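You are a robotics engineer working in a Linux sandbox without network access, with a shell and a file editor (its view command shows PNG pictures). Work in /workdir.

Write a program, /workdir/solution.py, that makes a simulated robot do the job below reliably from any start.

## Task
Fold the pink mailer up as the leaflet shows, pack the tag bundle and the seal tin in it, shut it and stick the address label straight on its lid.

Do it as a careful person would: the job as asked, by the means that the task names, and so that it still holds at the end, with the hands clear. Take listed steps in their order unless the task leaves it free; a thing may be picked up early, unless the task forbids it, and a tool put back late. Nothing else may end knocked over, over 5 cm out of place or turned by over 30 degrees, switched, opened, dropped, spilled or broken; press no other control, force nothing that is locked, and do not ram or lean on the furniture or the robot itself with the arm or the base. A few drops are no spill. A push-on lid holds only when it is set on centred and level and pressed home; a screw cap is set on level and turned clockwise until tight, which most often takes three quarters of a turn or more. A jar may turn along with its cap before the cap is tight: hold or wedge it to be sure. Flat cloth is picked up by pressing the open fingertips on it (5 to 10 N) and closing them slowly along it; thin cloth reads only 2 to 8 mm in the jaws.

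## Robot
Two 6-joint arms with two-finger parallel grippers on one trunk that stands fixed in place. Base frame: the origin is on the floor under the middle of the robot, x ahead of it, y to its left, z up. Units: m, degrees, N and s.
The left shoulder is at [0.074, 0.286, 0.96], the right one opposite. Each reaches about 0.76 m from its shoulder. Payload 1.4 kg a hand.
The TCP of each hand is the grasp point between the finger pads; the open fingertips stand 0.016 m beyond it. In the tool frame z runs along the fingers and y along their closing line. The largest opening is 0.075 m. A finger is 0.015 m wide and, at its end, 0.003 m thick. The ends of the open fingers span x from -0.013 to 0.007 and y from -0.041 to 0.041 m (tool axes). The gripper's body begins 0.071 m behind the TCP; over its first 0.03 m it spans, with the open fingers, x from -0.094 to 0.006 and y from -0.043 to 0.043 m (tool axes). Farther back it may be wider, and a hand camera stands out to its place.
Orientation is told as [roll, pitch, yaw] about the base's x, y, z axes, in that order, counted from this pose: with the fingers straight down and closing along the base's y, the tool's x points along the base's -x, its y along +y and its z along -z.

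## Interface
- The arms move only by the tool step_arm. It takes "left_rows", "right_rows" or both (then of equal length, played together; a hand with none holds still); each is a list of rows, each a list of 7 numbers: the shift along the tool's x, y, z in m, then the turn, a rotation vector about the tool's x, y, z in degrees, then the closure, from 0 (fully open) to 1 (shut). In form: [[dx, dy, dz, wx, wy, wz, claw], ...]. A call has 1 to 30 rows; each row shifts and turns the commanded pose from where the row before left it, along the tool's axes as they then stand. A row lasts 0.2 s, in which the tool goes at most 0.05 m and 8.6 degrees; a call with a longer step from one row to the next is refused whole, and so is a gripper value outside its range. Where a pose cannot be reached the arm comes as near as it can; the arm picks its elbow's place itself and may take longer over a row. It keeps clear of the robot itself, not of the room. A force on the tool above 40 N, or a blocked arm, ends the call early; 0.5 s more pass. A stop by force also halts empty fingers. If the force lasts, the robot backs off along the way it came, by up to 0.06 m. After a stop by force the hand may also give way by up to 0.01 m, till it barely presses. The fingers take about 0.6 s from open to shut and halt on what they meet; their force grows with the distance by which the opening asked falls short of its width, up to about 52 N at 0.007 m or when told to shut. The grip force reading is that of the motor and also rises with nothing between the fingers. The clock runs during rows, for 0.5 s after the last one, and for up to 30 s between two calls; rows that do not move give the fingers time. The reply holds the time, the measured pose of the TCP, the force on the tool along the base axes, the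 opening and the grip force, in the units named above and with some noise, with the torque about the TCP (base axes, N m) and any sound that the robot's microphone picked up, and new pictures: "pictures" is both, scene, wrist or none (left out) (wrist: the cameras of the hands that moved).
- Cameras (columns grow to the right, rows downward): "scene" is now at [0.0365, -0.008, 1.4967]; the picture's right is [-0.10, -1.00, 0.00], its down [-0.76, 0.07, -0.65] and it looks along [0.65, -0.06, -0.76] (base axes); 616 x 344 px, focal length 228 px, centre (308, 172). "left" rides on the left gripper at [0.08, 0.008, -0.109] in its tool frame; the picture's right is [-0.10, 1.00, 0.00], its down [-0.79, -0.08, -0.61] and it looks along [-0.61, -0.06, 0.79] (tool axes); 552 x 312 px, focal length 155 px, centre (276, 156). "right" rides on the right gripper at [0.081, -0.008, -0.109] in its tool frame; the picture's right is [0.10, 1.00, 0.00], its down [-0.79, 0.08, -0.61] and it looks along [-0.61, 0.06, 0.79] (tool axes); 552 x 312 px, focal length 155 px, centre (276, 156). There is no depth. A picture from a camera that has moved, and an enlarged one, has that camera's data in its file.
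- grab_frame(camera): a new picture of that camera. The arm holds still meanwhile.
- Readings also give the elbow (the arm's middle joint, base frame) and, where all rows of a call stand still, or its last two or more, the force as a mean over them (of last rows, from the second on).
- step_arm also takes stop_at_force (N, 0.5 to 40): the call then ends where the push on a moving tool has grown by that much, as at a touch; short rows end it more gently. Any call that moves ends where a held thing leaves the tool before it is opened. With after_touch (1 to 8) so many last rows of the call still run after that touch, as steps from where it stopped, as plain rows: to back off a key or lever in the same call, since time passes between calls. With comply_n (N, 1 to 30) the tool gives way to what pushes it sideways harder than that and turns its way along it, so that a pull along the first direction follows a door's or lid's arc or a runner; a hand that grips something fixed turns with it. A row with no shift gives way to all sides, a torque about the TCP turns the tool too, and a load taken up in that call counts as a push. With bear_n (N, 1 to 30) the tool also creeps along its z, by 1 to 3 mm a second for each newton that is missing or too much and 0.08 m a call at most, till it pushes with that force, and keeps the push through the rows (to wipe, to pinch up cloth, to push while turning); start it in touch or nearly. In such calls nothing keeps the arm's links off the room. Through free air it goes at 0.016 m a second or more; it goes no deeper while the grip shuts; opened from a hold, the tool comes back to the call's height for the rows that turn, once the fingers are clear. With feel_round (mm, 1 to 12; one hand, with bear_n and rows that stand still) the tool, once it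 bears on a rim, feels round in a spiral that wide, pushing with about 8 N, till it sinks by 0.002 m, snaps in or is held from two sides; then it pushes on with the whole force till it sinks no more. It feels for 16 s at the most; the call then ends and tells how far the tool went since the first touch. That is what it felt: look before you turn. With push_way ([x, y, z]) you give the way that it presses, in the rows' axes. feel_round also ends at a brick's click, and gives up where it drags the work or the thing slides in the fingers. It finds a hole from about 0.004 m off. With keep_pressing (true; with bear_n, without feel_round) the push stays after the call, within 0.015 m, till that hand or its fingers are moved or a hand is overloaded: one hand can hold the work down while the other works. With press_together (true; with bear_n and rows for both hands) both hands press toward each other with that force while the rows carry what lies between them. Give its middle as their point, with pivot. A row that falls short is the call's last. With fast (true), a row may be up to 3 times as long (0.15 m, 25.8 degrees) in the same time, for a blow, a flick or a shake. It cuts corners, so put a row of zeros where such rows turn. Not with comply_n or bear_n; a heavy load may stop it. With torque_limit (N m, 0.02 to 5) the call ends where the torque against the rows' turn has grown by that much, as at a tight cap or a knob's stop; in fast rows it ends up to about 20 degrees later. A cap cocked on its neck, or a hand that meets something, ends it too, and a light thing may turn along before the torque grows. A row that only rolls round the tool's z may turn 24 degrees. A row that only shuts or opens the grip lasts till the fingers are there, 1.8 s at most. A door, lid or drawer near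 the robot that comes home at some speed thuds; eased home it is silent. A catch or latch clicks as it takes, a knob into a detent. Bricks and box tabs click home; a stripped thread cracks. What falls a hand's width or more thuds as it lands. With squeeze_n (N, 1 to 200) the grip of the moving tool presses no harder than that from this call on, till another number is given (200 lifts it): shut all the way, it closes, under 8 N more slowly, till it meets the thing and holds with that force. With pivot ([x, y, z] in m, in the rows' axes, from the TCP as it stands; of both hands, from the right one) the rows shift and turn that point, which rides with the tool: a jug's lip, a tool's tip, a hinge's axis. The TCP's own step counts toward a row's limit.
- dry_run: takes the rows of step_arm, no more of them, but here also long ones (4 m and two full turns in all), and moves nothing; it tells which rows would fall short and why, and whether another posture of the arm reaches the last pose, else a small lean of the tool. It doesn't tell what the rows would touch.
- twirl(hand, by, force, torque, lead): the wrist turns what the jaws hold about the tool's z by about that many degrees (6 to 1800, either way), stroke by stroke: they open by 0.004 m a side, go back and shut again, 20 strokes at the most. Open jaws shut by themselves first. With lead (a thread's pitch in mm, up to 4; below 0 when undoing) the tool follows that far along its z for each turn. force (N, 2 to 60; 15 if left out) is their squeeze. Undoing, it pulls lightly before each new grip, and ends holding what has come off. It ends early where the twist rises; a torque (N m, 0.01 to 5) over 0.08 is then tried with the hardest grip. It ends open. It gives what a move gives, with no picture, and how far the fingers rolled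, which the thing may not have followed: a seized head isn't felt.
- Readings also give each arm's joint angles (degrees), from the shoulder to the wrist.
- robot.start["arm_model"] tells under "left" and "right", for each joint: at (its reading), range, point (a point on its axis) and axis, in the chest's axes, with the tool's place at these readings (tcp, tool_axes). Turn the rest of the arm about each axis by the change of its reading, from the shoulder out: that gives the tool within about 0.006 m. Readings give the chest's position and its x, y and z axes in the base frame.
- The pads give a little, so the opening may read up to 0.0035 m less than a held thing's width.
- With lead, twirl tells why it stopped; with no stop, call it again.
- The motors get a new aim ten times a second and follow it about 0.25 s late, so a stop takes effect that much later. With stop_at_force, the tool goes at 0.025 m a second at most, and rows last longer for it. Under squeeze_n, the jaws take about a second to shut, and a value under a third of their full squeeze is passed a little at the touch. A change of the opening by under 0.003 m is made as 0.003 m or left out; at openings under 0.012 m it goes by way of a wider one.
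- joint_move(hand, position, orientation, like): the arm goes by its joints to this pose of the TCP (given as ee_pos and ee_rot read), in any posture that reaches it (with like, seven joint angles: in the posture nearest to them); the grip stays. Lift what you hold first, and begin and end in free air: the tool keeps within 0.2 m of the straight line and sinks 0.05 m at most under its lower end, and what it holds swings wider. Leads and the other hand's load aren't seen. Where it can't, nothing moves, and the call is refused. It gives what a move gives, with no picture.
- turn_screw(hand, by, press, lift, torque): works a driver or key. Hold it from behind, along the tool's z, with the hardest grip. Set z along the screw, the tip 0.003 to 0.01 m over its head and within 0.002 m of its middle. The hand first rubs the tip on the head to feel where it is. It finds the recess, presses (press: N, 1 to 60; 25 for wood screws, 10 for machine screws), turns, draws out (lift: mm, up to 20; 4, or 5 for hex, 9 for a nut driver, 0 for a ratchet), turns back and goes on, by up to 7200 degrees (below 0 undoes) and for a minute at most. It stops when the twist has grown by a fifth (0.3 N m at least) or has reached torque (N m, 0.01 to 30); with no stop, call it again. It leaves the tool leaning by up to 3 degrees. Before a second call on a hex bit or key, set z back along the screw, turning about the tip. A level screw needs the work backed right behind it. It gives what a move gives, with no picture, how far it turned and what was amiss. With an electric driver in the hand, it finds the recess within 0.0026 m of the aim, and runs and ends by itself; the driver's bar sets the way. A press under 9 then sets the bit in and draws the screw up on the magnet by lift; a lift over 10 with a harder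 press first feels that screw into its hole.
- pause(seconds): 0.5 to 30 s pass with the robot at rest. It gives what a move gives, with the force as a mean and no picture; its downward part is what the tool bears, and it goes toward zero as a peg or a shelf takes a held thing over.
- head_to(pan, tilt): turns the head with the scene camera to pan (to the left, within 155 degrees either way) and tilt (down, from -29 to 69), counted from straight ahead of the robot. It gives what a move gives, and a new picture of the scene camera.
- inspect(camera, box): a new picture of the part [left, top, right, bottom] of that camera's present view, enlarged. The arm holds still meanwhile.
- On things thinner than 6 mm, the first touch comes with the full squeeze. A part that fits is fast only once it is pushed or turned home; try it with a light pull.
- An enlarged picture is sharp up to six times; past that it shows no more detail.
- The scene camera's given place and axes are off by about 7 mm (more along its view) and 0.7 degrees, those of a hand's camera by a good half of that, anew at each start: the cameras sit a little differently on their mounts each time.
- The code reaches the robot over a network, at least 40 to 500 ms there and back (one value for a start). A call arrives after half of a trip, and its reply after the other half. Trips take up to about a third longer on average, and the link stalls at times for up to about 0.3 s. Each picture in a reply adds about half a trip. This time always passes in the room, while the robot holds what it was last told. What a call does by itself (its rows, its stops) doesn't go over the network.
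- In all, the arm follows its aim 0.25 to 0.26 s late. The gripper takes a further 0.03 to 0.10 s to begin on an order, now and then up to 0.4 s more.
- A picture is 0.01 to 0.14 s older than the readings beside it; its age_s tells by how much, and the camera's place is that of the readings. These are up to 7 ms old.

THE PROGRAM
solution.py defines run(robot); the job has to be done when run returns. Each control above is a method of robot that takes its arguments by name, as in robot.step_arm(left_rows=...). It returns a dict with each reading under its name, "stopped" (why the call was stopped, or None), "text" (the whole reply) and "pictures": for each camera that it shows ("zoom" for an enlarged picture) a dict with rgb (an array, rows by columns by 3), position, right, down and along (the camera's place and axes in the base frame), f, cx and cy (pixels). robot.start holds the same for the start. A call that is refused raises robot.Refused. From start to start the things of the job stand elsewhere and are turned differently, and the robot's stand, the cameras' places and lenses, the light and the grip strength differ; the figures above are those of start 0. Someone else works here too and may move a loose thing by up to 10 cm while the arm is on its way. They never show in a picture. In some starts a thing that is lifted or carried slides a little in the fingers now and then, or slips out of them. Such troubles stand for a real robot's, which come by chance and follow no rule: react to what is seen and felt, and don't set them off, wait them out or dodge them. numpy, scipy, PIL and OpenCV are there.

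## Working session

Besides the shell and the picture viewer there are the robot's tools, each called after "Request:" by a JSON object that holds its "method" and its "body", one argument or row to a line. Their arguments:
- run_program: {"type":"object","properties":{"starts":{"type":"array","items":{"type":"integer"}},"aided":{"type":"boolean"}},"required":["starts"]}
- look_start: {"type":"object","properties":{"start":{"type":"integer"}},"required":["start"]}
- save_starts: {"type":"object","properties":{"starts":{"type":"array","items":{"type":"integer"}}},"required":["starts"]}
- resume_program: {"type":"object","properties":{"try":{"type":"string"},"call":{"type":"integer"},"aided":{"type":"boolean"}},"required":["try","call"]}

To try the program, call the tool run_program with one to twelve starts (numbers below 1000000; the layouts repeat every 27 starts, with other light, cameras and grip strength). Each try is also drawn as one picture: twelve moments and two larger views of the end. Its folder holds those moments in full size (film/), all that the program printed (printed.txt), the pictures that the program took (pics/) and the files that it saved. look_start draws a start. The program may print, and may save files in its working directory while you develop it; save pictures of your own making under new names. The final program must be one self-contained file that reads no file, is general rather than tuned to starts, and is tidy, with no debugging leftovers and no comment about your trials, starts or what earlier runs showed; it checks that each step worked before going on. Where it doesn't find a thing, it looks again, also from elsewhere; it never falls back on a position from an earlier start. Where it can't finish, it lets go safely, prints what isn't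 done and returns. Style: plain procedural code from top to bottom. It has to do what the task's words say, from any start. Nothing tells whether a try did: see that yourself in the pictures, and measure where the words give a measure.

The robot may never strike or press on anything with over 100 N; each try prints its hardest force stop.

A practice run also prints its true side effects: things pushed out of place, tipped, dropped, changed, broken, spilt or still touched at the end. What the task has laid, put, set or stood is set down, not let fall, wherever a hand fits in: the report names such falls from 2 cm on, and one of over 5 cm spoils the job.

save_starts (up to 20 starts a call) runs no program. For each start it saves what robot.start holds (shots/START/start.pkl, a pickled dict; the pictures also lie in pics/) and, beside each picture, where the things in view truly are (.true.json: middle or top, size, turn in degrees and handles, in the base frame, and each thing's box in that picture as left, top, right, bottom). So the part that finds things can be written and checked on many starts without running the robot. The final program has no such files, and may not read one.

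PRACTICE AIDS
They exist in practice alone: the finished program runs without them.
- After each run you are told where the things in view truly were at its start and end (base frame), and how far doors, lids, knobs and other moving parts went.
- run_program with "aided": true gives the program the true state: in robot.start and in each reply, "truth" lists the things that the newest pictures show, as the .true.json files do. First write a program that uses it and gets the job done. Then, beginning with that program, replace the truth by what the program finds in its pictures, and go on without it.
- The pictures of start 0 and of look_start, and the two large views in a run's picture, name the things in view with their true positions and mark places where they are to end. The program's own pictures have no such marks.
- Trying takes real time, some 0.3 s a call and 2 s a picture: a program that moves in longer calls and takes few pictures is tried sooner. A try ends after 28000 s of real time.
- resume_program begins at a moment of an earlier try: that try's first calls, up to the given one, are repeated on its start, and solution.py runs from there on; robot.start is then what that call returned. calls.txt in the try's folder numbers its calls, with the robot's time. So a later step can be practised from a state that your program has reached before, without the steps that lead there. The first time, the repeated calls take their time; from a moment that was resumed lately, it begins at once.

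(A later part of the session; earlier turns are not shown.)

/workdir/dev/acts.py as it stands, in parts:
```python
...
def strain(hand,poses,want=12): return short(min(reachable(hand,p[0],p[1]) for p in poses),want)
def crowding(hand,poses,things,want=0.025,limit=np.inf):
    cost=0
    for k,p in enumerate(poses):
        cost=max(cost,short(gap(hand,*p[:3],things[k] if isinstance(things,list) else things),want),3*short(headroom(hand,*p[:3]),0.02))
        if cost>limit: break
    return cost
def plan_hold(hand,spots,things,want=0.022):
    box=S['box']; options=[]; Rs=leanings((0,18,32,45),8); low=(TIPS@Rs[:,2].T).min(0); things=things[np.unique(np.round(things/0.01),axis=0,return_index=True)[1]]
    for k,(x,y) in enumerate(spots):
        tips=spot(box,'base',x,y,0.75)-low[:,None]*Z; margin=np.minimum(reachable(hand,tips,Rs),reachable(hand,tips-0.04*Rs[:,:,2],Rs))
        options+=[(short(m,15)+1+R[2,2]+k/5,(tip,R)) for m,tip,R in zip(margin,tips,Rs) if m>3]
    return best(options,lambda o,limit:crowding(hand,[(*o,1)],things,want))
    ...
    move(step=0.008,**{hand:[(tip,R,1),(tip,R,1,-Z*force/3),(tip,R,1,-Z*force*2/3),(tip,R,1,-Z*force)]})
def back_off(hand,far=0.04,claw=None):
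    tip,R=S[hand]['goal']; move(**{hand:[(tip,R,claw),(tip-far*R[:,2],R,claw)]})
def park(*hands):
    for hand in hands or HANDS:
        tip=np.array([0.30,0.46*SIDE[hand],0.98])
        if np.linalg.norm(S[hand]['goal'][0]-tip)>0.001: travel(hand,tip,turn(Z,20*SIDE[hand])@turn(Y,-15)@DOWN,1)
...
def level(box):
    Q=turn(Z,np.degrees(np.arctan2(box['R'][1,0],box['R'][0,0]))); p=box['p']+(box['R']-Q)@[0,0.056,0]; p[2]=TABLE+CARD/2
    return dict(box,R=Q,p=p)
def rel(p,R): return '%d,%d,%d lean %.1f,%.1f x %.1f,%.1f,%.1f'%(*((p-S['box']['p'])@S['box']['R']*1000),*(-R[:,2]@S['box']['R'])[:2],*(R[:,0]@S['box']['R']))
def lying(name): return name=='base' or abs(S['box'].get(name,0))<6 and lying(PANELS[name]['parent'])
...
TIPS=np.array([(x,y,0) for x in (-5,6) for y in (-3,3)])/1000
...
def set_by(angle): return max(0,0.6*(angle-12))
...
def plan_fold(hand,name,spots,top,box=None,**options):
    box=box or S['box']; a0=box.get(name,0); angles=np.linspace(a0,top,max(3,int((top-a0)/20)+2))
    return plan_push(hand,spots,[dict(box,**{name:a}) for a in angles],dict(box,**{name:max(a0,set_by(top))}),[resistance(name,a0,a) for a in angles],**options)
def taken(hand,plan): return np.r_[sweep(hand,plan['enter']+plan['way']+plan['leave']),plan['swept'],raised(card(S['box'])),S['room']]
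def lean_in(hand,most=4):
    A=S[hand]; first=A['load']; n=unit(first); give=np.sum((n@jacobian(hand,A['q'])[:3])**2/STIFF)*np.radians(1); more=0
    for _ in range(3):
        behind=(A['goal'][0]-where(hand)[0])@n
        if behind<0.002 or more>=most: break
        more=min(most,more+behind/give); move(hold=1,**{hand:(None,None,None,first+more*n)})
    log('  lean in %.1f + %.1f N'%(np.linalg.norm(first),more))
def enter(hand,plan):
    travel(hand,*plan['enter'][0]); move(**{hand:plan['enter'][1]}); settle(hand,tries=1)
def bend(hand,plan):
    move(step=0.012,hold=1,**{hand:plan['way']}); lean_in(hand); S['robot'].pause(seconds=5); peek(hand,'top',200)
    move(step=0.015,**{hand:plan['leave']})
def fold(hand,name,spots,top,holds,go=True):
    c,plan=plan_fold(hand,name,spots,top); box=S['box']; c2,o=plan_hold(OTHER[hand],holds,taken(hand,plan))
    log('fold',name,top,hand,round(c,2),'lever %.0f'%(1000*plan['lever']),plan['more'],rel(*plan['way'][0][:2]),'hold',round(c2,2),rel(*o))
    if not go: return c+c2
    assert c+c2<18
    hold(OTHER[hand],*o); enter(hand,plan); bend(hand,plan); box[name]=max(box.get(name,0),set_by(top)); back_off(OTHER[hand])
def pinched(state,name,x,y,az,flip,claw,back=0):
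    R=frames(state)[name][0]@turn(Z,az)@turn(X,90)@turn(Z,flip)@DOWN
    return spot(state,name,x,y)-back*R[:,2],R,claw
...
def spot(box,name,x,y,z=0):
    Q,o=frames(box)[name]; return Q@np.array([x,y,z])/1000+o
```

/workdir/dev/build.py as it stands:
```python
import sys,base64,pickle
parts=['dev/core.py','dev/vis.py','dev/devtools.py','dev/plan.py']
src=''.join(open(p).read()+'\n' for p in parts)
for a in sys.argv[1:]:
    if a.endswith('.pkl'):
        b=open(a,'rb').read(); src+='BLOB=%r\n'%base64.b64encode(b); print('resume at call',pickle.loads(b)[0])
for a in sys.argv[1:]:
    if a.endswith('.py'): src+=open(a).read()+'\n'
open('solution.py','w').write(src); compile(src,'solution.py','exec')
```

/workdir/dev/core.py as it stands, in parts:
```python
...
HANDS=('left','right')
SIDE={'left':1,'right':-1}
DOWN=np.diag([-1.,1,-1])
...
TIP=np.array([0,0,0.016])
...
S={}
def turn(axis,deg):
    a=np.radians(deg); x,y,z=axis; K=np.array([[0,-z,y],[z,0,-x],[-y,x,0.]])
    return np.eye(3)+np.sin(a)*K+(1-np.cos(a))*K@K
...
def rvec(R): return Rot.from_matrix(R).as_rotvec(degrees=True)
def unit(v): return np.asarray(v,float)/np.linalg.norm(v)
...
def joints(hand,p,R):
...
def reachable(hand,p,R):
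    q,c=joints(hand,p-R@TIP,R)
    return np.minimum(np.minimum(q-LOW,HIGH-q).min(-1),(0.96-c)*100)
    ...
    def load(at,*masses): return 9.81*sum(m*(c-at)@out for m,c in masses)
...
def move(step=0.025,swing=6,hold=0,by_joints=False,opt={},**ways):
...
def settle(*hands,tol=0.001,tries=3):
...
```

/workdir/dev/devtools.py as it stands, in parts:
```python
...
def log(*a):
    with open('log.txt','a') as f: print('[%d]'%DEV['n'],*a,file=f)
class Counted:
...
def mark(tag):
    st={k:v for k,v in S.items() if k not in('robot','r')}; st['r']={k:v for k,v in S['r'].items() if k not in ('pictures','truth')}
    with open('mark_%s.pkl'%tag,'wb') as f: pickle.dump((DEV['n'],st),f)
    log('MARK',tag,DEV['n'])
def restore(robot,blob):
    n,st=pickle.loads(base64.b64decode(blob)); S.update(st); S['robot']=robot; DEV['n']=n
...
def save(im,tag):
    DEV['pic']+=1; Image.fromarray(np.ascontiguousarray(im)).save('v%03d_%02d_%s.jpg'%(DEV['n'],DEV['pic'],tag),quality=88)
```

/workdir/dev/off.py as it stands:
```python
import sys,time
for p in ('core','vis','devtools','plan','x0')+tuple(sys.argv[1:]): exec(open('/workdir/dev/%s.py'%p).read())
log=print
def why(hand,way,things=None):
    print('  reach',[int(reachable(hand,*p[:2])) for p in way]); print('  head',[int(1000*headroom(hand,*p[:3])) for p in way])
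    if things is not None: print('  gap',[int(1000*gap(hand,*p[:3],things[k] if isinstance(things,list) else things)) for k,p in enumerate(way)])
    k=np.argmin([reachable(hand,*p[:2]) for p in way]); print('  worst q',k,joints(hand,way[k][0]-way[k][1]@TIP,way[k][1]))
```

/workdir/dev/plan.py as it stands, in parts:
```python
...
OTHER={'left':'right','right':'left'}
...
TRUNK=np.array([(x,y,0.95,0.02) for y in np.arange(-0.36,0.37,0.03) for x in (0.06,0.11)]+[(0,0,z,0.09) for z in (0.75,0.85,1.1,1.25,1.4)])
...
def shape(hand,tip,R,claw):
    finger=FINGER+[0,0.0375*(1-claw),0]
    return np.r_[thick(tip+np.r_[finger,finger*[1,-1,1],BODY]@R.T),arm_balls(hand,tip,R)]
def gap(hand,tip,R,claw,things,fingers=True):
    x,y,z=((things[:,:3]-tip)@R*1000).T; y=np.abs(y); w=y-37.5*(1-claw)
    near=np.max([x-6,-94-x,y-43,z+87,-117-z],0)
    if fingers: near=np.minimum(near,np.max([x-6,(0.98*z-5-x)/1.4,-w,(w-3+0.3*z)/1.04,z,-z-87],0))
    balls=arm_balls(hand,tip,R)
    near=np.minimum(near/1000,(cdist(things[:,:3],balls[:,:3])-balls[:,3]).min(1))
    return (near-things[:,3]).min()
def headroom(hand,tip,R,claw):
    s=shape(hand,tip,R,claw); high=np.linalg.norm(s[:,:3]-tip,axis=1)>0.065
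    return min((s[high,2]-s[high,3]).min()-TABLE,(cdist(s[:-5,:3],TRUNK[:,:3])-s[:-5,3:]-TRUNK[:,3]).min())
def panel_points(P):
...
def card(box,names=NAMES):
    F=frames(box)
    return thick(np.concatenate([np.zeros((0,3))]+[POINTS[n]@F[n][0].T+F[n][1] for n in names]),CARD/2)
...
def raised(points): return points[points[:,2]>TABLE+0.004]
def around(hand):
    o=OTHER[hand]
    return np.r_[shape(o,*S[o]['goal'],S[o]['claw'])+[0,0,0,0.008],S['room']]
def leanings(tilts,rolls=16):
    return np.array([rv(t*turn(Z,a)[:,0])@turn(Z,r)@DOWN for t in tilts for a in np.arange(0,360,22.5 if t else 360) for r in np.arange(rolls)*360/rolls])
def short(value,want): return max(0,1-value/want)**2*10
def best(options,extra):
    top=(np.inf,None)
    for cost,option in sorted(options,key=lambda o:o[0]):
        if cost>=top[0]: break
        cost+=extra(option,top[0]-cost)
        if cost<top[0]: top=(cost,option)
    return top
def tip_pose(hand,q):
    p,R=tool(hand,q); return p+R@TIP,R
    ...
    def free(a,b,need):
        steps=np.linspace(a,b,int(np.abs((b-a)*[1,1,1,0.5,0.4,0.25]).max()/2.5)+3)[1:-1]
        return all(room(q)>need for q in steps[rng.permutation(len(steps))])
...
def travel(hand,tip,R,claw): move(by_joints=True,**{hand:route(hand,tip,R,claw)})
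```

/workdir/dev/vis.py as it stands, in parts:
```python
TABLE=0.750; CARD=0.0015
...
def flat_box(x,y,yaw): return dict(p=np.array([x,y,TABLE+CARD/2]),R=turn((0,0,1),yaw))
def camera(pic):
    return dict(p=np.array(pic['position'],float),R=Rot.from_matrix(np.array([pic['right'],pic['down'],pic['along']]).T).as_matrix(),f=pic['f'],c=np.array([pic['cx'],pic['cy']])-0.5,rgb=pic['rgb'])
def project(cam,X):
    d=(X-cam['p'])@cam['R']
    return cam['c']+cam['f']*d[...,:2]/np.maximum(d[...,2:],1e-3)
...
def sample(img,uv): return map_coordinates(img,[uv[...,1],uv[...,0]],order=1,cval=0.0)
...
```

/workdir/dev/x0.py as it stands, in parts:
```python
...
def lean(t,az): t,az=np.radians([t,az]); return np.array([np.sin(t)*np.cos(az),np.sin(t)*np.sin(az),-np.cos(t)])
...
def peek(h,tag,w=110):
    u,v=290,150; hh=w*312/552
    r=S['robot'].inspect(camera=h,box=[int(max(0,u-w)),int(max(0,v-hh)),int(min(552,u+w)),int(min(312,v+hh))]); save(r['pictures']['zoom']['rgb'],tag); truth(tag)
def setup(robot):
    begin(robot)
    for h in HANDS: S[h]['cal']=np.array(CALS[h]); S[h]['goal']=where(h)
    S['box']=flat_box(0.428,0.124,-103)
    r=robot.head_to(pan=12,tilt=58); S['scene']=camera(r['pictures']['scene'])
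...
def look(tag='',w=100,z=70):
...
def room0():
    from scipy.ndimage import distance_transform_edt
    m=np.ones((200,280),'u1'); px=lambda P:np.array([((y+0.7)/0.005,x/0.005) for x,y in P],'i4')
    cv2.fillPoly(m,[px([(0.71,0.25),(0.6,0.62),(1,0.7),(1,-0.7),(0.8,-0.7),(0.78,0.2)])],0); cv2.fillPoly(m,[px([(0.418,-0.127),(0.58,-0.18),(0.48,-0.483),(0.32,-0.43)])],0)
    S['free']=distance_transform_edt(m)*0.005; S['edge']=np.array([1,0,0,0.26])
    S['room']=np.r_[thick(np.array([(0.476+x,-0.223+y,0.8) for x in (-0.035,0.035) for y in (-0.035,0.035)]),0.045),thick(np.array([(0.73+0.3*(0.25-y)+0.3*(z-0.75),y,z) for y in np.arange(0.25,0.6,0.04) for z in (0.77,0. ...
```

View /tmp/m.png

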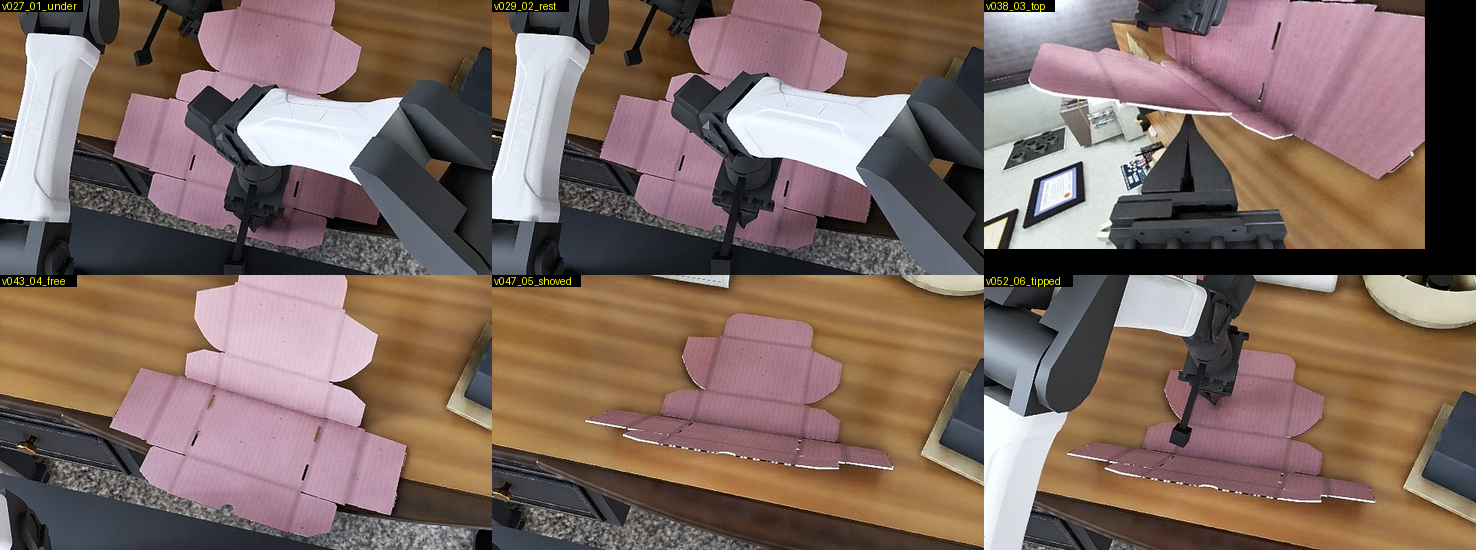

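```bash
cd /workdir; cat > dev/e27.py <<'E'
def run(robot):
    robot=Counted(robot); setup(robot); room0(); park(); g=np.random.default_rng(0); Rs=leanings((0,15,30,45,60),12); out=[]
    def rows(h,poses):
        p0,R0=S[h]['cmd']; res=[]
        for tip,R in poses:
            p=tip-R@TIP; res.append([*map(float,R0.T@(p-p0)),*map(float,rvec(R0.T@R)),1.]); p0,R0=p,R
        return res
    def to(h,tip,R,n):
        q0=joints(h,*S[h]['cmd'])[0]; q1=joints(h,tip-R@TIP,R)[0]
        return [tip_pose(h,q0+a*(q1-q0)) for a in np.arange(1,n+1)/n]
    while len(out)<420:
        h=HANDS[g.integers(2)]; o=OTHER[h]; plate=len(out)>=300
        A=(np.array([0.3,0.46*SIDE[o],0.98]),S[o]['goal'][1]) if plate else (g.uniform([0.28,0.0,0.76],[0.5,0.25,0.9]),Rs[g.integers(len(Rs))])
        R=Rs[g.integers(len(Rs))]
        if plate: p0=g.uniform([0.26,-0.05,0.74],[0.36,0.25,0.85]); d=-X
        else: d=unit(g.normal([0,-SIDE[h],0],[0.6,0.3,0.2])); p0=A[0]+g.normal(0,0.03,3)-d*g.uniform(0.08,0.25)
        line=[(p0+d*0.008*k,R) for k in range(22)]; other=shape(o,*A,1)
        if reachable(o,*A)<5 or min(reachable(h,*p) for p in line)<4 or headroom(o,*A,1)<0.0: continue
        pre=to(h,*line[0],4)
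        if plate:
            if min(headroom(h,*p,1) for p in pre)<0.0: continue
        elif min(gap(h,*p,1,other) for p in pre)<0.06 or gap(h,*line[-1],1,other)>0 or min(headroom(h,*p,1) for p in pre+line)<0: continue
        try: r=robot.dry_run(**{o+'_rows':rows(o,to(o,*A,4)+[A]*26),h+'_rows':rows(h,[(S[h]['cmd'][0]+S[h]['cmd'][1]@TIP,S[h]['cmd'][1])]*4+pre+line)})
        except robot.Refused as e: log('refused',e); out.append(None); continue
        out.append((h,A,line,plate,r['text']))
        if len(out)%100==1: log(r['text'][:600],list(r))
    pickle.dump(out,open('dry.pkl','wb'))
E
python3 dev/build.py dev/x0.py dev/acts.py dev/e27.py
```

```text
(no output)
```

Request:
{"method": "run_program", "body": {
  "starts": [0]
}}

```text
start 0: the program ran to its end; ended at 123 s after 423 calls; force stops 0; side effects: none; picture: runs/042_start0/film.png
truly, at the start (base frame, m): pink mailer middle [0.428, 0.124, 0.751], turned -103.0 degrees; tag bundle middle [0.436, -0.348, 0.768], turned -18.0 degrees; pink mailer inside top [0.432, 0.123, 0.752], turned -103.0 degrees; seal tin middle [0.412, -0.421, 0.767], turned -18.0 degrees; address label middle [0.464, -0.262, 0.834], turned -18.0 degrees; pink mailer right front ear middle [0.322, 0.038, 0.751], turned to -0.0 degrees (shut 90.0, open 0.0); pink mailer front wall middle [0.345, 0.143, 0.751], turned to 0.0 degrees (shut 90.0, open 0.0); pink mailer right outer wall middle [0.401, 0.012, 0.751], turned to -0.0 degrees (shut 90.0, open 0.0); pink mailer right wall top middle [0.394, -0.019, 0.751], turned to 0.0 degrees (shut 90.0, open 0.0); pink mailer right inner wall middle [0.387, -0.049, 0.751], turned to 0.0 degrees (shut 90.0, open 0.0); pink mailer right back ear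 middle [0.484, -0.001, 0.751], turned to 0.0 degrees (shut 90.0, open 0.0); pink mailer left front ear middle [0.371, 0.248, 0.751], turned to -0.0 degrees (shut 90.0, open 0.0); pink mailer back wall middle [0.511, 0.104, 0.751], turned to -0.0 degrees (shut 90.0, open 0.0); pink mailer left outer wall middle [0.454, 0.236, 0.751], turned to -0.0 degrees (shut 90.0, open 0.0); pink mailer left wall top middle [0.461, 0.266, 0.751], turned to 0.0 degrees (shut 90.0, open 0.0); label feeder middle [0.476, -0.223, 0.796], turned -18.0 degrees
truly, at the end (base frame, m): pink mailer middle [0.428, 0.124, 0.751], turned -103.0 degrees; tag bundle middle [0.436, -0.348, 0.768], turned -18.0 degrees; pink mailer inside top [0.432, 0.123, 0.752], turned -103.0 degrees; seal tin middle [0.412, -0.421, 0.767], turned -18.0 degrees; address label middle [0.464, -0.262, 0.834], turned -18.0 degrees; pink mailer left front ear middle [0.371, 0.248, 0.751], turned to -0.0 degrees (shut 90.0, open 0.0); swap goods board middle [0.45, -0.305, 0.754], turned -18.0 degrees; pink mailer left inner wall middle [0.468, 0.296, 0.751], turned to 0.0 degrees (shut 90.0, open 0.0); pink mailer left wall top middle [0.461, 0.266, 0.751], turned to 0.0 degrees (shut 90.0, open 0.0); pink mailer left outer wall middle [0.454, 0.236, 0.751], turned to -0.0 degrees (shut 90.0, open 0.0); label feeder middle [0.476, -0.223, 0.796], turned -18.0 degrees; pink mailer front wall middle [0.345, 0.143, 0.751], turned to 0.0 degrees (shut 90.0, open 0.0); pink mailer left back ear middle [0.534, 0.21, 0.751], turned to 0.0 degrees (shut 90.0, open 0.0); desk top right drawer middle [0.512, -0.512, 0.636], slid to 0.0 (shut 0.0, open 0.33); desk top left drawer middle [0.512, 0.589, 0.636], slid to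 0.0 (shut 0.0, open 0.33)
truly, parts that move: pink mailer right front ear turns from 90 (shut) to 0 (open) degrees: -0 at the start, -0 to -0 on the way, -0 at the end; pink mailer front wall turns from 90 (shut) to 0 (open) degrees: 0 at the start, 0 to 0 on the way, 0 at the end; pink mailer right outer wall turns from 90 (shut) to 0 (open) degrees: -0 at the start, -0 to -0 on the way, -0 at the end; pink mailer right wall top turns from 90 (shut) to 0 (open) degrees: 0 at the start, 0 to 0 on the way, 0 at the end; pink mailer right inner wall turns from 90 (shut) to 0 (open) degrees: 0 at the start, 0 to 0 on the way, 0 at the end; pink mailer right back ear turns from 90 (shut) to 0 (open) degrees: 0 at the start, 0 to 0 on the way, 0 at the end; pink mailer left front ear turns from 90 (shut) to 0 (open) degrees: -0 at the start, -0 to -0 on the way, -0 at the end; pink mailer back wall turns from 90 (shut) to 0 (open) degrees: -0 at the start, -0 to -0 on the way, -0 at the end
```

```bash
cd /workdir; d=$(ls -dt runs/*/ | head -1); cut -c1-700 $d/log.txt | head -20
```

```text
[4] every row is in reach ['stopped', 'text', 'every row is in reach', 'pictures']
[104] right hand would fall short: row 23, 24, 25, 26, 27, 28, 29, 30 (row 23: the arm would meet the other arm; short by 0.007 m and 0.0 degrees; another posture of the arm reaches the last pose) ['stopped', 'text', 'right hand would fall short', 'pictures']
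[204] every row is in reach ['stopped', 'text', 'every row is in reach', 'pictures']
[304] right hand would fall short: row 21, 22, 23, 24, 25, 26, 27, 28, 29, 30 (row 21: the arm would meet the robot's body; short by 0.006 m and 0.0 degrees; no clear posture reaches the last pose from here) ['stopped', 'text', 'right hand would fall short', 'pictures']
[404] left hand would fall short: row 23, 24, 25, 26, 27, 28, 29, 30 (row 23: the arm would meet the robot's body; short by 0.006 m and 0.0 degrees; no clear posture reaches the last pose from here) ['stopped', 'text', 'left hand would fall short', 'pictures']
```

```bash
cd /workdir; cat > /tmp/t.py <<'E'
exec(open('/workdir/dev/off.py').read()); exec(open('/workdir/dev/acts.py').read())
import re,collections
D=[d for d in pickle.load(open('/workdir/runs/042_start0/dry.pkl','rb')) if d]
print(collections.Counter(re.sub(r'[\d., ]+',' ',re.sub(r'short by.*','',d[4]))[:90] for d in D))
A_=[];P_=[]
for h,A,line,plate,text in D:
    m=re.search(r'%s hand would fall short.*?\(row (\d+): the arm would meet the (\w+)'%h,text); k=int(m[1])-9 if m else None
    if not plate:
        other=shape(OTHER[h],*A,1); g=[gap(h,*p,1,other) for p in line]
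        if k is None: A_.append((0,min(g)))
        elif k>=0 and m[2]=='other': A_.append((1,g[k]))
        else: A_.append((2,k))
    else:
        g=[headroom(h,*p,1) for p in line]
        P_.append((0,min(g)) if k is None else (1,g[k]) if k>=0 else (2,k))
for X_ in (np.array(A_),np.array(P_)):
    for c in (0,1,2):
        v=X_[X_[:,0]==c,1]
        if len(v): print(c,len(v),np.percentile(v,[0,5,25,50,75,90,95,100]).round(3))
E
python3 /tmp/t.py
```

```text
Counter({'every row is in reach': 181, 'right hand would fall short: row (row : the arm would meet the other arm; ': 68, "left hand would fall short: row (row : the arm would meet the robot's body; ": 62, "right hand would fall short: row (row : the arm would meet the robot's body; ": 55, 'left hand would fall short: row (row : the arm would meet the other arm; ': 53, 'left hand would fall short: row (row : the arm would meet the other arm; \nright hand would': 1})
0 168 [-0.039 -0.029 -0.015 -0.01  -0.005 -0.002 -0.002 -0.   ]
1 122 [-0.037 -0.029 -0.013 -0.007 -0.     0.007  0.012  0.022]
2 10 [-1. -1. -1. -1. -1. -1. -1. -1.]
0 14 [-0.042 -0.031 -0.016  0.01   0.038  0.042  0.048  0.059]
1 100 [-0.046 -0.026 -0.011  0.007  0.026  0.041  0.047  0.072]
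2 6 [-1. -1. -1. -1. -1. -1. -1. -1.]
```

```bash
cd /workdir; cat > /tmp/t.py <<'E'
exec(open('/workdir/dev/off.py').read()); exec(open('/workdir/dev/acts.py').read())
import re,itertools
D=[d for d in pickle.load(open('/workdir/runs/042_start0/dry.pkl','rb')) if d and d[3]]
hit=[];free=[]
for h,A,line,plate,text in D:
    m=re.search(r'%s hand would fall short.*?\(row (\d+): the arm would meet the (\w+)'%h,text); k=int(m[1])-9 if m else None
    if k is None: free.append(shape(h,*line[-1],1))
    elif k>=1: hit.append(shape(h,*line[k],1)); free.append(shape(h,*line[k-1],1))
hit=np.array(hit); free=np.array(free)
def d(s,xf,z0,z1):
    a=s[...,0]-xf; b=np.maximum(z0-s[...,2],s[...,2]-z1); return (np.hypot(np.maximum(a,0),np.maximum(b,0))+np.minimum(np.maximum(a,b),0)-s[...,3])
res=[]
for xf,z0,z1 in itertools.product(np.arange(0.08,0.17,0.01),(0.5,0.7,0.8,0.85,0.88,0.9,0.92,0.94),(0.9,0.94,0.96,0.98,1.0)):
    e=d(hit,xf,z0,z1).min(1); res.append((np.mean(abs(e-np.median(e))),xf,z0,z1,np.median(e)))
for r in sorted(res)[:5]: print(np.round(r,4))
_,xf,z0,z1,_=min(res); E=d(hit,xf,z0,z1); print(np.sort(E.min(1)).round(3)); print(np.sort(d(free,xf,z0,z1).min(1))[:12].round(3))
for i in np.argsort(-E.min(1))[:8]: k=E[i].argmin(); print(k,hit[i,k],E[i,k].round(3),'tip',hit[i,0,:3])
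E
python3 /tmp/t.py
```

```text
[ 0.0096  0.16    0.5     0.9    -0.0147]
[ 0.0096  0.16    0.7     0.9    -0.0147]
[ 0.0097  0.16    0.8     0.9    -0.0147]
[ 0.0113  0.15    0.5     0.9    -0.0063]
[ 0.0113  0.15    0.7     0.9    -0.0063]
[-0.05  -0.047 -0.045 -0.043 -0.04  -0.04  -0.04  -0.04  -0.039 -0.038 -0.036 -0.035 -0.034 -0.034 -0.033 -0.03  -0.029 -0.028 -0.028 -0.027 -0.026 -0.026 -0.024 -0.024
 -0.022 -0.022 -0.021 -0.021 -0.021 -0.021 -0.021 -0.02  -0.02  -0.02  -0.02  -0.018 -0.018 -0.018 -0.018 -0.018 -0.017 -0.017 -0.017 -0.017 -0.017 -0.016 -0.016 -0.016
 -0.015 -0.015 -0.014 -0.014 -0.014 -0.014 -0.014 -0.013 -0.012 -0.012 -0.012 -0.012 -0.011 -0.011 -0.011 -0.011 -0.01  -0.01  -0.01  -0.01  -0.01  -0.01  -0.01  -0.009
 -0.009 -0.009 -0.009 -0.008 -0.008 -0.008 -0.006 -0.006 -0.006 -0.006 -0.006 -0.005 -0.005 -0.005 -0.005 -0.004 -0.004 -0.004 -0.004 -0.003 -0.003 -0.002 -0.    -0.
  0.001  0.001  0.002  0.02 ]
[-0.05  -0.047 -0.045 -0.045 -0.043 -0.04  -0.039 -0.036 -0.036 -0.034 -0.034 -0.033]
56 [0.1353 0.278  0.9446 0.025 ] 0.02 tip [0.2052 0.2411 0.8116]
0 [0.1617 0.0388 0.8441 0.    ] 0.002 tip [0.1617 0.0388 0.8441]
15 [ 0.1607 -0.0154  0.7958  0.    ] 0.001 tip [ 0.161  -0.0095  0.797 ]
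48 [0.1606 0.1144 0.8351 0.    ] 0.001 tip [0.2606 0.0474 0.7629]
0 [0.16   0.2244 0.8241 0.    ] -0.0 tip [0.16   0.2244 0.8241]
0 [0.1596 0.0537 0.8198 0.    ] -0.0 tip [0.1596 0.0537 0.8198]
56 [0.1829 0.0371 0.8533 0.025 ] -0.002 tip [ 0.2927 -0.0397  0.7758]
24 [0.1575 0.2015 0.8948 0.    ] -0.003 tip [0.1918 0.2192 0.8431]
```

```bash
cd /workdir; sed -i 's/np.arange(0.08,0.17,0.01),(0.5,0.7,0.8,0.85,0.88,0.9,0.92,0.94),(0.9,0.94,0.96,0.98,1.0)/np.arange(0.10,0.23,0.005),(0.5,0.7,0.74,0.77,0.8,0.83,0.85),np.arange(0.76,0.95,0.01)/' /tmp/t.py; python3 /tmp/t.py; python3 -c "
from PIL import Image
Image.open('runs/040_start0/film/11_56s.png').save('/tmp/m.png')"
```

```text
[ 0.0049  0.17    0.77    0.87   -0.0141]
[ 0.005   0.2     0.74    0.9    -0.0441]
[0.005  0.15   0.8    0.85   0.0066]
[ 0.005   0.16    0.77    0.86   -0.0042]
[ 0.005   0.155   0.77    0.86   -0.0001]
[-0.032 -0.031 -0.029 -0.028 -0.027 -0.026 -0.026 -0.024 -0.024 -0.024 -0.023 -0.023 -0.022 -0.022 -0.022 -0.022 -0.021 -0.021 -0.021 -0.02  -0.02  -0.02  -0.02  -0.02
 -0.019 -0.018 -0.018 -0.018 -0.017 -0.017 -0.017 -0.016 -0.016 -0.016 -0.016 -0.016 -0.015 -0.015 -0.015 -0.015 -0.015 -0.015 -0.015 -0.014 -0.014 -0.014 -0.014 -0.014
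 -0.014 -0.014 -0.014 -0.014 -0.014 -0.014 -0.014 -0.014 -0.014 -0.013 -0.013 -0.013 -0.013 -0.013 -0.013 -0.013 -0.013 -0.013 -0.012 -0.012 -0.012 -0.012 -0.012 -0.012
 -0.011 -0.011 -0.011 -0.011 -0.011 -0.011 -0.011 -0.011 -0.01  -0.01  -0.01  -0.01  -0.01  -0.009 -0.009 -0.009 -0.009 -0.009 -0.009 -0.008 -0.007 -0.007 -0.006 -0.005
 -0.004  0.003  0.003  0.023]
[-0.026 -0.024 -0.023 -0.021 -0.021 -0.02  -0.02  -0.02  -0.02  -0.019 -0.019 -0.019]
24 [0.1932 0.2203 0.8716 0.    ] 0.023 tip [0.2052 0.2411 0.8116]
48 [ 0.1395 -0.0554  0.8731  0.    ] 0.003 tip [ 0.2763 -0.034   0.8504]
21 [0.1697 0.2077 0.8726 0.    ] 0.003 tip [0.1918 0.2192 0.8431]
3 [0.1664 0.2158 0.8583 0.    ] -0.004 tip [0.1752 0.2087 0.8474]
11 [0.1649 0.0973 0.8567 0.    ] -0.005 tip [0.2292 0.0459 0.8118]
24 [0.1642 0.2006 0.8462 0.    ] -0.006 tip [0.1998 0.2126 0.7936]
27 [0.1622 0.2229 0.8633 0.    ] -0.007 tip [0.1725 0.2141 0.7736]
30 [0.1497 0.2079 0.8628 0.    ] -0.007 tip [0.179  0.1912 0.7704]
```

View /tmp/m.png

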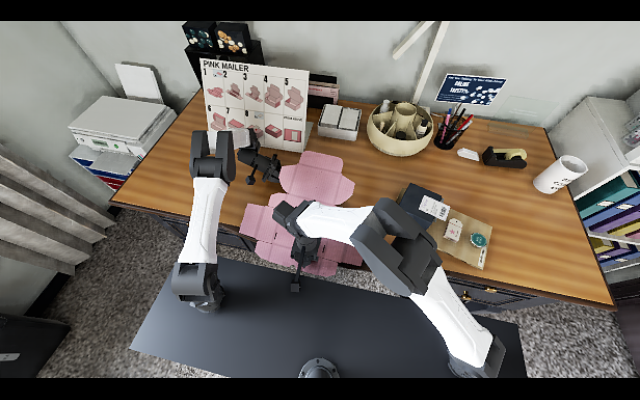

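```bash
cd /workdir; python3 - <<'E'
import json,glob,numpy as np
for s in range(27):
    T={}
    for f in glob.glob(f'shots/{s}/pics/*.true.json'):
        d=json.load(open(f))
        for t in (d if isinstance(d,list) else d['things']): T[t['name']]=t
    D=[(n[5:],t['centre'],t.get('axis')) for n,t in T.items() if 'desk' in n]
    m=T.get('pink mailer',{})
    if D:
        n,c,a=D[0]; a=-np.array(a[:2]); x=c[0]-(0.269+ (0.13-c[1])*a[1])/a[0]
        print(s,'edge %.3f yaw %.1f'%(x,np.degrees(np.arctan2(a[1],a[0]))),n,c,m.get('centre'),m.get('yaw'))
    else: print(s,'-',m.get('centre'))
E
```

```text
0 - [0.428, 0.124, 0.751]
1 - [0.473, 0.279, 0.751]
2 - [0.4, 0.095, 0.751]
3 - [0.44, 0.185, 0.751]
4 - [0.462, 0.206, 0.751]
5 - [0.468, 0.205, 0.751]
6 - [0.457, 0.295, 0.751]
7 - [0.415, 0.256, 0.751]
8 - [0.343, 0.175, 0.751]
9 - [0.466, 0.095, 0.751]
10 - [0.363, 0.185, 0.751]
11 - [0.455, 0.035, 0.751]
12 - [0.377, 0.214, 0.751]
13 - [0.398, 0.198, 0.751]
14 - [0.464, 0.089, 0.751]
15 - [0.342, 0.173, 0.751]
16 - [0.445, 0.118, 0.751]
17 - [0.377, 0.166, 0.751]
18 - [0.355, 0.01, 0.751]
19 - [0.473, 0.228, 0.751]
20 - [0.333, 0.152, 0.751]
21 - [0.441, 0.218, 0.751]
22 - [0.442, 0.269, 0.751]
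23 - [0.474, 0.174, 0.751]
24 - [0.443, 0.227, 0.751]
25 - [0.433, 0.135, 0.751]
26 - [0.504, 0.099, 0.751]
```

```bash
cd /workdir; cat > /tmp/t.py <<'E'
exec(open('/workdir/dev/off.py').read())
def desk_edge(cam):
    xs=np.arange(0.12,0.5,0.002); ys=np.arange(-0.5,0.6,0.01); G=np.stack(np.broadcast_arrays(xs[None],ys[:,None],TABLE),-1); uv=project(cam,G)
    a=cv2.GaussianBlur(cam['rgb'].astype('f4'),(0,0),0.5); w=sample(np.clip(a[...,0]-a[...,2],0,200),uv); w=w/np.percentile(w,80); step=np.zeros_like(w)
    c=np.cumsum(np.clip(w,0,1),1); step[:,8:-8]=(c[:,16:]-2*c[:,8:-8]+c[:,:-16])/8
    sc=[(sample(step,np.c_[(x0[0]+t*(ys-0.13)-xs[0])/0.002,np.arange(len(ys))]).mean(),x0[0],t) for x0 in np.arange(0.18,0.45,0.002)[:,None] for t in np.arange(-0.2,0.2,0.005)]
    return max(sc)
out=[]
for s in range(27):
    st=pickle.load(open(f'/workdir/shots/{s}/start.pkl','rb')); sc,x,t=desk_edge(camera(st['pictures']['scene'])); out.append((round(x,3),s,round(float(-np.degrees(np.arctan(t))),1),round(float(sc),2)))
print([tuple(map(float,o)) for o in sorted(out)])
E
python3 /tmp/t.py
```

```text
[(0.188, 24.0, -0.0, 0.25), (0.238, 17.0, -0.3, 0.4), (0.242, 12.0, -0.0, 0.47), (0.244, 10.0, 0.3, 0.5), (0.244, 20.0, -0.0, 0.37), (0.282, 15.0, -0.0, 0.33), (0.292, 14.0, 0.3, 0.52), (0.292, 16.0, 0.3, 0.46), (0.294, 18.0, -0.3, 0.26), (0.296, 9.0, -0.0, 0.51), (0.296, 13.0, 0.9, 0.46), (0.296, 25.0, -0.0, 0.44), (0.298, 2.0, 0.9, 0.35), (0.3, 8.0, -0.0, 0.37), (0.306, 3.0, 0.3, 0.51), (0.308, 0.0, -0.9, 0.43), (0.33, 19.0, 4.6, 0.37), (0.334, 21.0, 4.6, 0.41), (0.336, 22.0, 0.6, 0.44), (0.336, 23.0, -0.0, 0.47), (0.342, 7.0, -0.9, 0.32), (0.342, 11.0, -5.7, 0.29), (0.342, 26.0, -0.0, 0.38), (0.356, 1.0, -0.0, 0.44), (0.362, 5.0, 2.0, 0.24), (0.374, 6.0, 0.6, 0.28), (0.384, 4.0, 0.6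, 0.27)]
```

```bash
cd /workdir; python3 - <<'E'
s=open('dev/plan.py').read()
a=s.index('TRUNK='); b=s.index('\n',a)
s=s[:a]+s[b+1:]
s=s.replace("    return min((s[high,2]-s[high,3]).min()-TABLE,(cdist(s[:-5,:3],TRUNK[:,:3])-s[:-5,3:]-TRUNK[:,3]).min())",
"    ahead,off=s[:,0]-0.152,np.abs(s[:,2]-0.825)-0.04\n    stand=np.hypot(np.maximum(ahead,0),np.maximum(off,0))+np.minimum(np.maximum(ahead,off),0)-s[:,3]\n    return min((s[high,2]-s[high,3]).min()-TABLE+0.012*(tip[2]<TABLE),stand.min())")
open('dev/plan.py','w').write(s)
E
cat > dev/e28.py <<'E'
def gripping(box,x,z,lean,flip,claw,up=0):
    R=box['R']@turn(X,lean[1])@turn(Y,lean[0])@turn(Z,flip)@DOWN
    return spot(box,'base',x,-56,z+up),R,claw
def plan_handle(hand,home):
    now=S['box']; t0=now['back']; flat=level(now); options=[]; things=around(hand)
    edge=(spot(now,'front',0,-113.3)-flat['p'])@flat['R']*1000; t1=np.degrees(np.arcsin((edge[2]-57)/112))
    for x in (45,-45):
        for sideways in (0,15,30,45):
            for flip in (0,180):
                def at(box,y,z,claw): return spot(box,'base',x,y,z),box['R']@turn(Y,sideways*SIDE[hand]*-1*-1*-1*-1*1 if 0 else -sideways*SIDE[hand])@turn(Z,flip)@DOWN,claw
                way=[at(flat,edge[1]+13,edge[2]+25,0.3),at(flat,edge[1]+13,edge[2]-28,0.3),at(flat,edge[1]+13,edge[2]-28,1)]
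                way+=[at(home,56-112*np.cos(t),112*np.sin(t)+29,1) for t in np.radians(np.linspace(t1,0,4))]+[at(home,-56,29,0.3),at(home,-62,85,0.3)]
                options.append((strain(hand,way)+sideways/60+(x*SIDE[hand]>0)/2,way))
    c,way=best(options,lambda way,limit:crowding(hand,way[:3],things)+crowding(hand,way[3:],S['room'])); log('handle',c,rel(*way[1][:2])); return way
def run(robot):
    robot=Counted(robot); restore(robot,BLOB); box=S['box']
    for t in (35,50,65):
        R=turn(Z,-30)@turn(Y,t)@turn(Z,90)@DOWN; p0,R0=S['right']['cmd']; rows=[]; q0=joints('right',p0,R0)[0]; q1=joints('right',np.array([0.21,0.1,0.735])-R@TIP,R)[0]
        for tip,Q in [tip_pose('right',q0+a*(q1-q0)) for a in (0.25,0.5,0.75)]+[(np.array([0.21-0.005*k,0.1,0.735]),R) for k in range(27)]:
            p=tip-Q@TIP; rows.append([*map(float,R0.T@(p-p0)),*map(float,rvec(R0.T@Q)),1.]); p0,R0=p,Q
        log(t,robot.dry_run(right_rows=rows)['text'][:300],[int(1000*headroom('right',np.array([0.21-0.005*(k-4),0.1,0.735]),R,1)) for k in (10,15,20,25,30)])
    home=flat_box(0.39,0.13,-80); way=plan_handle('right',home)
    travel('right',*way[0]); move(right=way[1]); move(hold=2,right=way[2]); peek('right','pinch',200)
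    move(step=0.012,hold=15,right=way[3:7]); peek('right','down',200); move(hold=2,right=way[7]); move(right=way[8]); box.update(home,front=50); park(); look('home'); mark('c')
    fold('left','back',[('lid',x,y) for y in (150,180) for x in (0,-50,50)],110,[(50,-25),(70,-25)]); look('back1')
    fold('left','back',[('lid',x,y) for y in (150,180,135) for x in (0,-50,50)],160,[(140,-10),(160,-10),(190,-10)]); park(); look('back2'); mark('d')
    fold('right','front',[('front',x,-98) for x in (-30,-60,30)],160,[(-20,35),(-60,30),(-100,25),(-130,25),(-160,0)]); park(); look('front2'); mark('e')
E
sed -i 's/turn(Y,sideways\*SIDE\[hand\]\*-1\*-1\*-1\*-1\*1 if 0 else -sideways\*SIDE\[hand\])/turn(Y,-sideways*SIDE[hand])/' dev/e28.py
cat > /tmp/t.py <<'E'
exec(open('/workdir/dev/off.py').read()); exec(open('/workdir/dev/acts.py').read()); exec(open('/workdir/dev/e28.py').read())
S.update(pickle.load(open('/workdir/runs/041_start0/mark_b.pkl','rb'))[1]); box=S['box']
way=plan_handle('right',flat_box(0.39,0.13,-80)); why('right',way)
for yaw in (-65,-80,-95):
  box.update(flat_box(0.39,0.13,yaw),front=47,back=51); print(yaw)
  fold('left','back',[('lid',x,y) for y in (150,180) for x in (0,-50,50)],160,[(140,-10),(160,-10),(190,-10)],0); box['back']=85
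  fold('right','front',[('front',x,-98) for x in (-30,-60,30)],160,[(-20,35),(-60,30),(-100,25),(-130,25),(-160,0)],0)
  fold('left','front',[('front',x,-98) for x in (-30,-60,30)],160,[(20,35),(60,30),(100,25),(130,25),(160,0)],0)
E
python3 /tmp/t.py
```

```text
handle 0.25 45,-83,-6 lean 0.3,-0.8 x 1.0,0.2,-0.2
  reach [22, 33, 33, 21, 30, 37, 42, 42, 33]
  head [137, 123, 138, 170, 147, 122, 95, 73, 129]
  worst q 3 (array([ 50.3549,  50.7023, -34.2297,  63.6844,  11.3752, -48.6624]), np.float64(0.7430336856523618))
-65
fold back 160 left 2.81 lever 124 [10, 3, 0, 0, 0, 0, 0, 0] -49,146,86 lean -0.6,0.3 x 0.3,-0.7,0.6 hold 0.35 160,-10,2 lean 0.5,-0.2 x -0.4,-0.9,0.0
fold front 160 right 0.6 lever 42 [8, 3, 0, 0, 0, 0, 0, 0] -30,-94,21 lean 0.2,-0.7 x 0.8,-0.2,-0.5 hold 0.78 -129,25,3 lean -0.5,0.0 x 0.8,-0.4,0.5
fold front 160 left 0.72 lever 42 [6, 0, 0, 0, 0, 0, 0, 0] -30,-93,22 lean -0.0,-0.5 x -0.9,0.4,0.2 hold 0.95 160,0,4 lean 0.4,-0.4 x 0.2,-0.8,-0.5
-80
fold back 160 left 7.17 lever 124 [36, 19, 6, 0, 0, 0, 0, 5] -50,166,70 lean -0.5,0.1 x 0.7,-0.6,0.4 hold 0.35 159,-9,3 lean 0.4,-0.3 x -0.2,-1.0,-0.2
fold front 160 right 0.56 lever 42 [7, 2, 0, 0, 0, 0, 0, 0] -30,-93,22 lean 0.4,-0.6 x 0.9,-0.0,-0.5 hold 0.79 -129,25,3 lean -0.5,-0.1 x 0.8,-0.2,0.5
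fold front 160 left 0.72 lever 42 [11, 4, 0, 0, 0, 0, 0, 0] -30,-95,20 lean -0.3,-0.4 x -1.0,0.2,-0.2 hold 0.95 159,0,3 lean 0.3,-0.4 x 0.5,-0.7,-0.5
-95
fold back 160 left 9.0 lever 124 [30, 18, 8, 1, 0, 0, 0, 7] -49,161,74 lean -0.7,-0.1 x 0.4,-0.8,0.4 hold 0.35 160,-9,2 lean 0.5,0.0 x 0.1,-1.0,0.0
fold front 160 right 0.65 lever 42 [9, 3, 0, 0, 0, 0, 0, 0] -30,-94,21 lean 0.5,-0.5 x 0.8,0.2,-0.5 hold 0.7 -129,25,2 lean -0.3,-0.1 x 1.0,0.1,0.3
fold front 160 left 0.68 lever 42 [10, 4, 0, 0, 0, 0, 0, 0] -30,-95,20 lean -0.2,-0.5 x -1.0,-0.0,-0.2 hold 0.85 159,0,2 lean 0.1,-0.3 x -0.7,-0.7,-0.1
```

```bash
cd /workdir; python3 - <<'E'
s=open('dev/acts.py').read()
a=s.index('def plan_hold'); b=s.index('def back_off')
s=s[:a]+'''def plan_hold(hand,spots,things,want=0.022,wide=0):
    box=S['box']; options=[]; things=things[np.unique(np.round(things/0.01),axis=0,return_index=True)[1]]
    spread=np.array([turn(Z,a)@turn(Y,t)@DOWN for a in range(0,360,15) for t in (-45,-30,-15,0,15,30,45)])
    for Rs,claw,extra in [(leanings((0,18,32,45),8),1,wide)]+[(spread,0.3,0)]*(wide>0):
        low=(TIPS@Rs[:,2].T).min(0); ends=np.abs(Rs[:,:,1]@box['R'])*37.5*(1-claw)
        for k,(x,y) in enumerate(spots):
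            tips=spot(box,'base',x,y,0.75)-low[:,None]*Z; margin=np.minimum(reachable(hand,tips,Rs),reachable(hand,tips-0.04*Rs[:,:,2],Rs))
            options+=[(short(m,15)+1+R[2,2]+k/5+extra,(tip,R,claw)) for m,tip,R,e in zip(margin,tips,Rs,ends) if m>3 and (claw==1 or abs(y)+e[1]<48 and abs(x)+e[0]<198)]
    return best(options,lambda o,limit:crowding(hand,[o],things,want))
def hold(hand,tip,R,claw,force=15):
    travel(hand,tip-0.04*R[:,2],R,claw); move(**{hand:(tip+0.008*Z,R,claw)}); settle(hand,tries=2)
    move(step=0.008,**{hand:[(tip,R,claw,-Z*force*k/3) for k in range(4)]})
'''+s[b:]
a=s.index('def bend'); b=s.index('def pinched')
s=s[:a]+'''def bend(hand,plan,first=0):
    move(step=0.012,hold=1,**{hand:plan['way'][first:]}); lean_in(hand); S['robot'].pause(seconds=5); peek(hand,'top',200)
    move(step=0.015,**{hand:plan['leave']})
def fold(hand,name,spots,top,holds,go=True,until=None,wide=2):
    c,plan=plan_fold(hand,name,spots,top); box=S['box']; other=OTHER[hand]; part=plan; angles=np.linspace(box.get(name,0),top,len(plan['way'])); n=0
    if until:
        n=int(np.argmin(abs(angles-until)))+1; part=dict(plan,way=plan['way'][:n],leave=[],swept=raised(np.concatenate([card(dict(box,**{name:a})) for a in angles[:n]])))
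    c2,o=plan_hold(other,holds,taken(hand,part),wide=wide)
    log('fold',name,top,hand,round(c,2),'lever %.0f'%(1000*plan['lever']),plan['more'],rel(*plan['way'][0][:2]),'hold',round(c2,2),rel(*o[:2]),o[2],angles[n-1].round())
    if not go: return c+c2
    assert c+c2<18
    hold(other,*o); enter(hand,plan)
    if until: move(step=0.012,**{hand:plan['way'][:n]}); box[name]=angles[n-1]; back_off(other); park(other); peek(hand,'alone',200)
    bend(hand,plan,n); box[name]=set_by(top)
    if not until: back_off(other)
'''+s[b:]
s=s.replace("def rel(p,R):","def rel(p,R,*_):")
open('dev/acts.py','w').write(s)
s=open('dev/e28.py').read()
s=s[:s.index("    fold('left','back'")]+'''    fold('left','back',[('lid',x,y) for y in (150,135) for x in (-50,0,-70)],158,[(40,-15),(55,-15),(55,-25)],until=115); park(); look('back2'); mark('d')
    fold('right','front',[('front',x,-98) for x in (30,60,-30)],158,[(-30,15),(-50,15),(-70,15),(-100,15)],until=120); park(); look('front2'); mark('e')
'''
open('dev/e28.py','w').write(s)
E
cat > /tmp/t.py <<'E'
exec(open('/workdir/dev/off.py').read()); exec(open('/workdir/dev/acts.py').read()); exec(open('/workdir/dev/e28.py').read())
S.update(pickle.load(open('/workdir/runs/041_start0/mark_b.pkl','rb'))[1]); box=S['box']
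for x,yaw in ((0.39,-65),(0.39,-80),(0.35,-80),(0.35,-95)):
  box.update(flat_box(x,0.13,yaw),front=47,back=51); print(yaw)
  fold('left','back',[('lid',x,y) for y in (150,135) for x in (-50,0,-70)],158,[(40,-15),(55,-15),(55,-25)],0,until=115); box['back']=85
  fold('right','front',[('front',x,-98) for x in (30,60,-30)],158,[(-30,15),(-50,15),(-70,15),(-100,15)],0,until=120)
E
python3 /tmp/t.py;  python3 dev/build.py dev/x0.py dev/acts.py dev/e28.py runs/041_start0/mark_b.pkl
```

```text
-65
fold back 158 left 2.19 lever 94 [11, 0, 0, 0, 0, 0, 0, 0] -69,128,62 lean -0.6,0.3 x -0.0,-0.9,0.4 hold 8.19 55,-25,5 lean 0.6,-0.3 x 0.8,0.4,-0.5 1 122.0
fold front 158 right 0.38 lever 42 [4, 0, 0, 0, 0, 0, 0, 0] 29,-91,23 lean 0.5,-0.5 x 0.8,0.6,-0.1 hold 3.67 -99,15,3 lean -0.5,-0.2 x 0.8,-0.5,0.4 1 121.0
-80
fold back 158 left 4.12 lever 94 [19, 1, 0, 0, 0, 0, 0, 0] -70,134,57 lean -0.7,0.1 x 0.2,-0.9,0.4 hold 10.05 54,-25,5 lean 0.4,-0.6 x 0.9,-0.0,-0.5 1 122.0
fold front 158 right 0.53 lever 42 [7, 2, 0, 0, 0, 0, 0, 0] 30,-93,22 lean 0.4,-0.6 x 0.9,-0.0,-0.5 hold 3.28 -100,15,3 lean -0.5,0.1 x 0.8,-0.1,0.5 1 121.0
-80
fold back 158 left 4.12 lever 94 [19, 1, 0, 0, 0, 0, 0, 0] -70,134,57 lean -0.7,0.1 x 0.2,-0.9,0.4 hold 10.05 54,-25,5 lean 0.4,-0.6 x 0.9,-0.0,-0.5 1 122.0
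fold front 158 right 0.84 lever 42 [12, 5, 1, 0, 0, 0, 0, 0] 30,-97,18 lean 0.6,-0.4 x 0.8,-0.0,-0.7 hold 3.28 -100,15,3 lean -0.5,0.1 x 0.8,-0.1,0.5 1 121.0
-95
fold back 158 left 6.97 lever 94 [32, 23, 11, 1, 0, 0, 0, 10] -70,145,49 lean -0.7,-0.1 x 0.7,-0.4,0.6 hold 6.32 54,-24,2 lean 0.0,-0.5 x 1.0,0.1,0.0 1 122.0
fold front 158 right 1.15 lever 42 [18, 9, 2, 0, 0, 0, 0, 1] 30,-100,16 lean 0.1,-0.2 x 1.0,0.1,-0.1 hold 2.83 -100,15,3 lean -0.5,-0.0 x 0.8,0.1,0.5 1 121.0
resume at call 47
```

```bash
cd /workdir; sed -i 's/until=115/until=103/; s/for x in (30,60,-30)\],158,\[(-30,15),(-50,15),(-70,15),(-100,15)\],until=120/for x in (55,30)],158,[(-40,15),(-60,15),(-80,15),(-100,15)],until=103/' dev/e28.py;  python3 dev/build.py dev/x0.py dev/acts.py dev/e28.py runs/041_start0/mark_b.pkl
```

```text
resume at call 47
```

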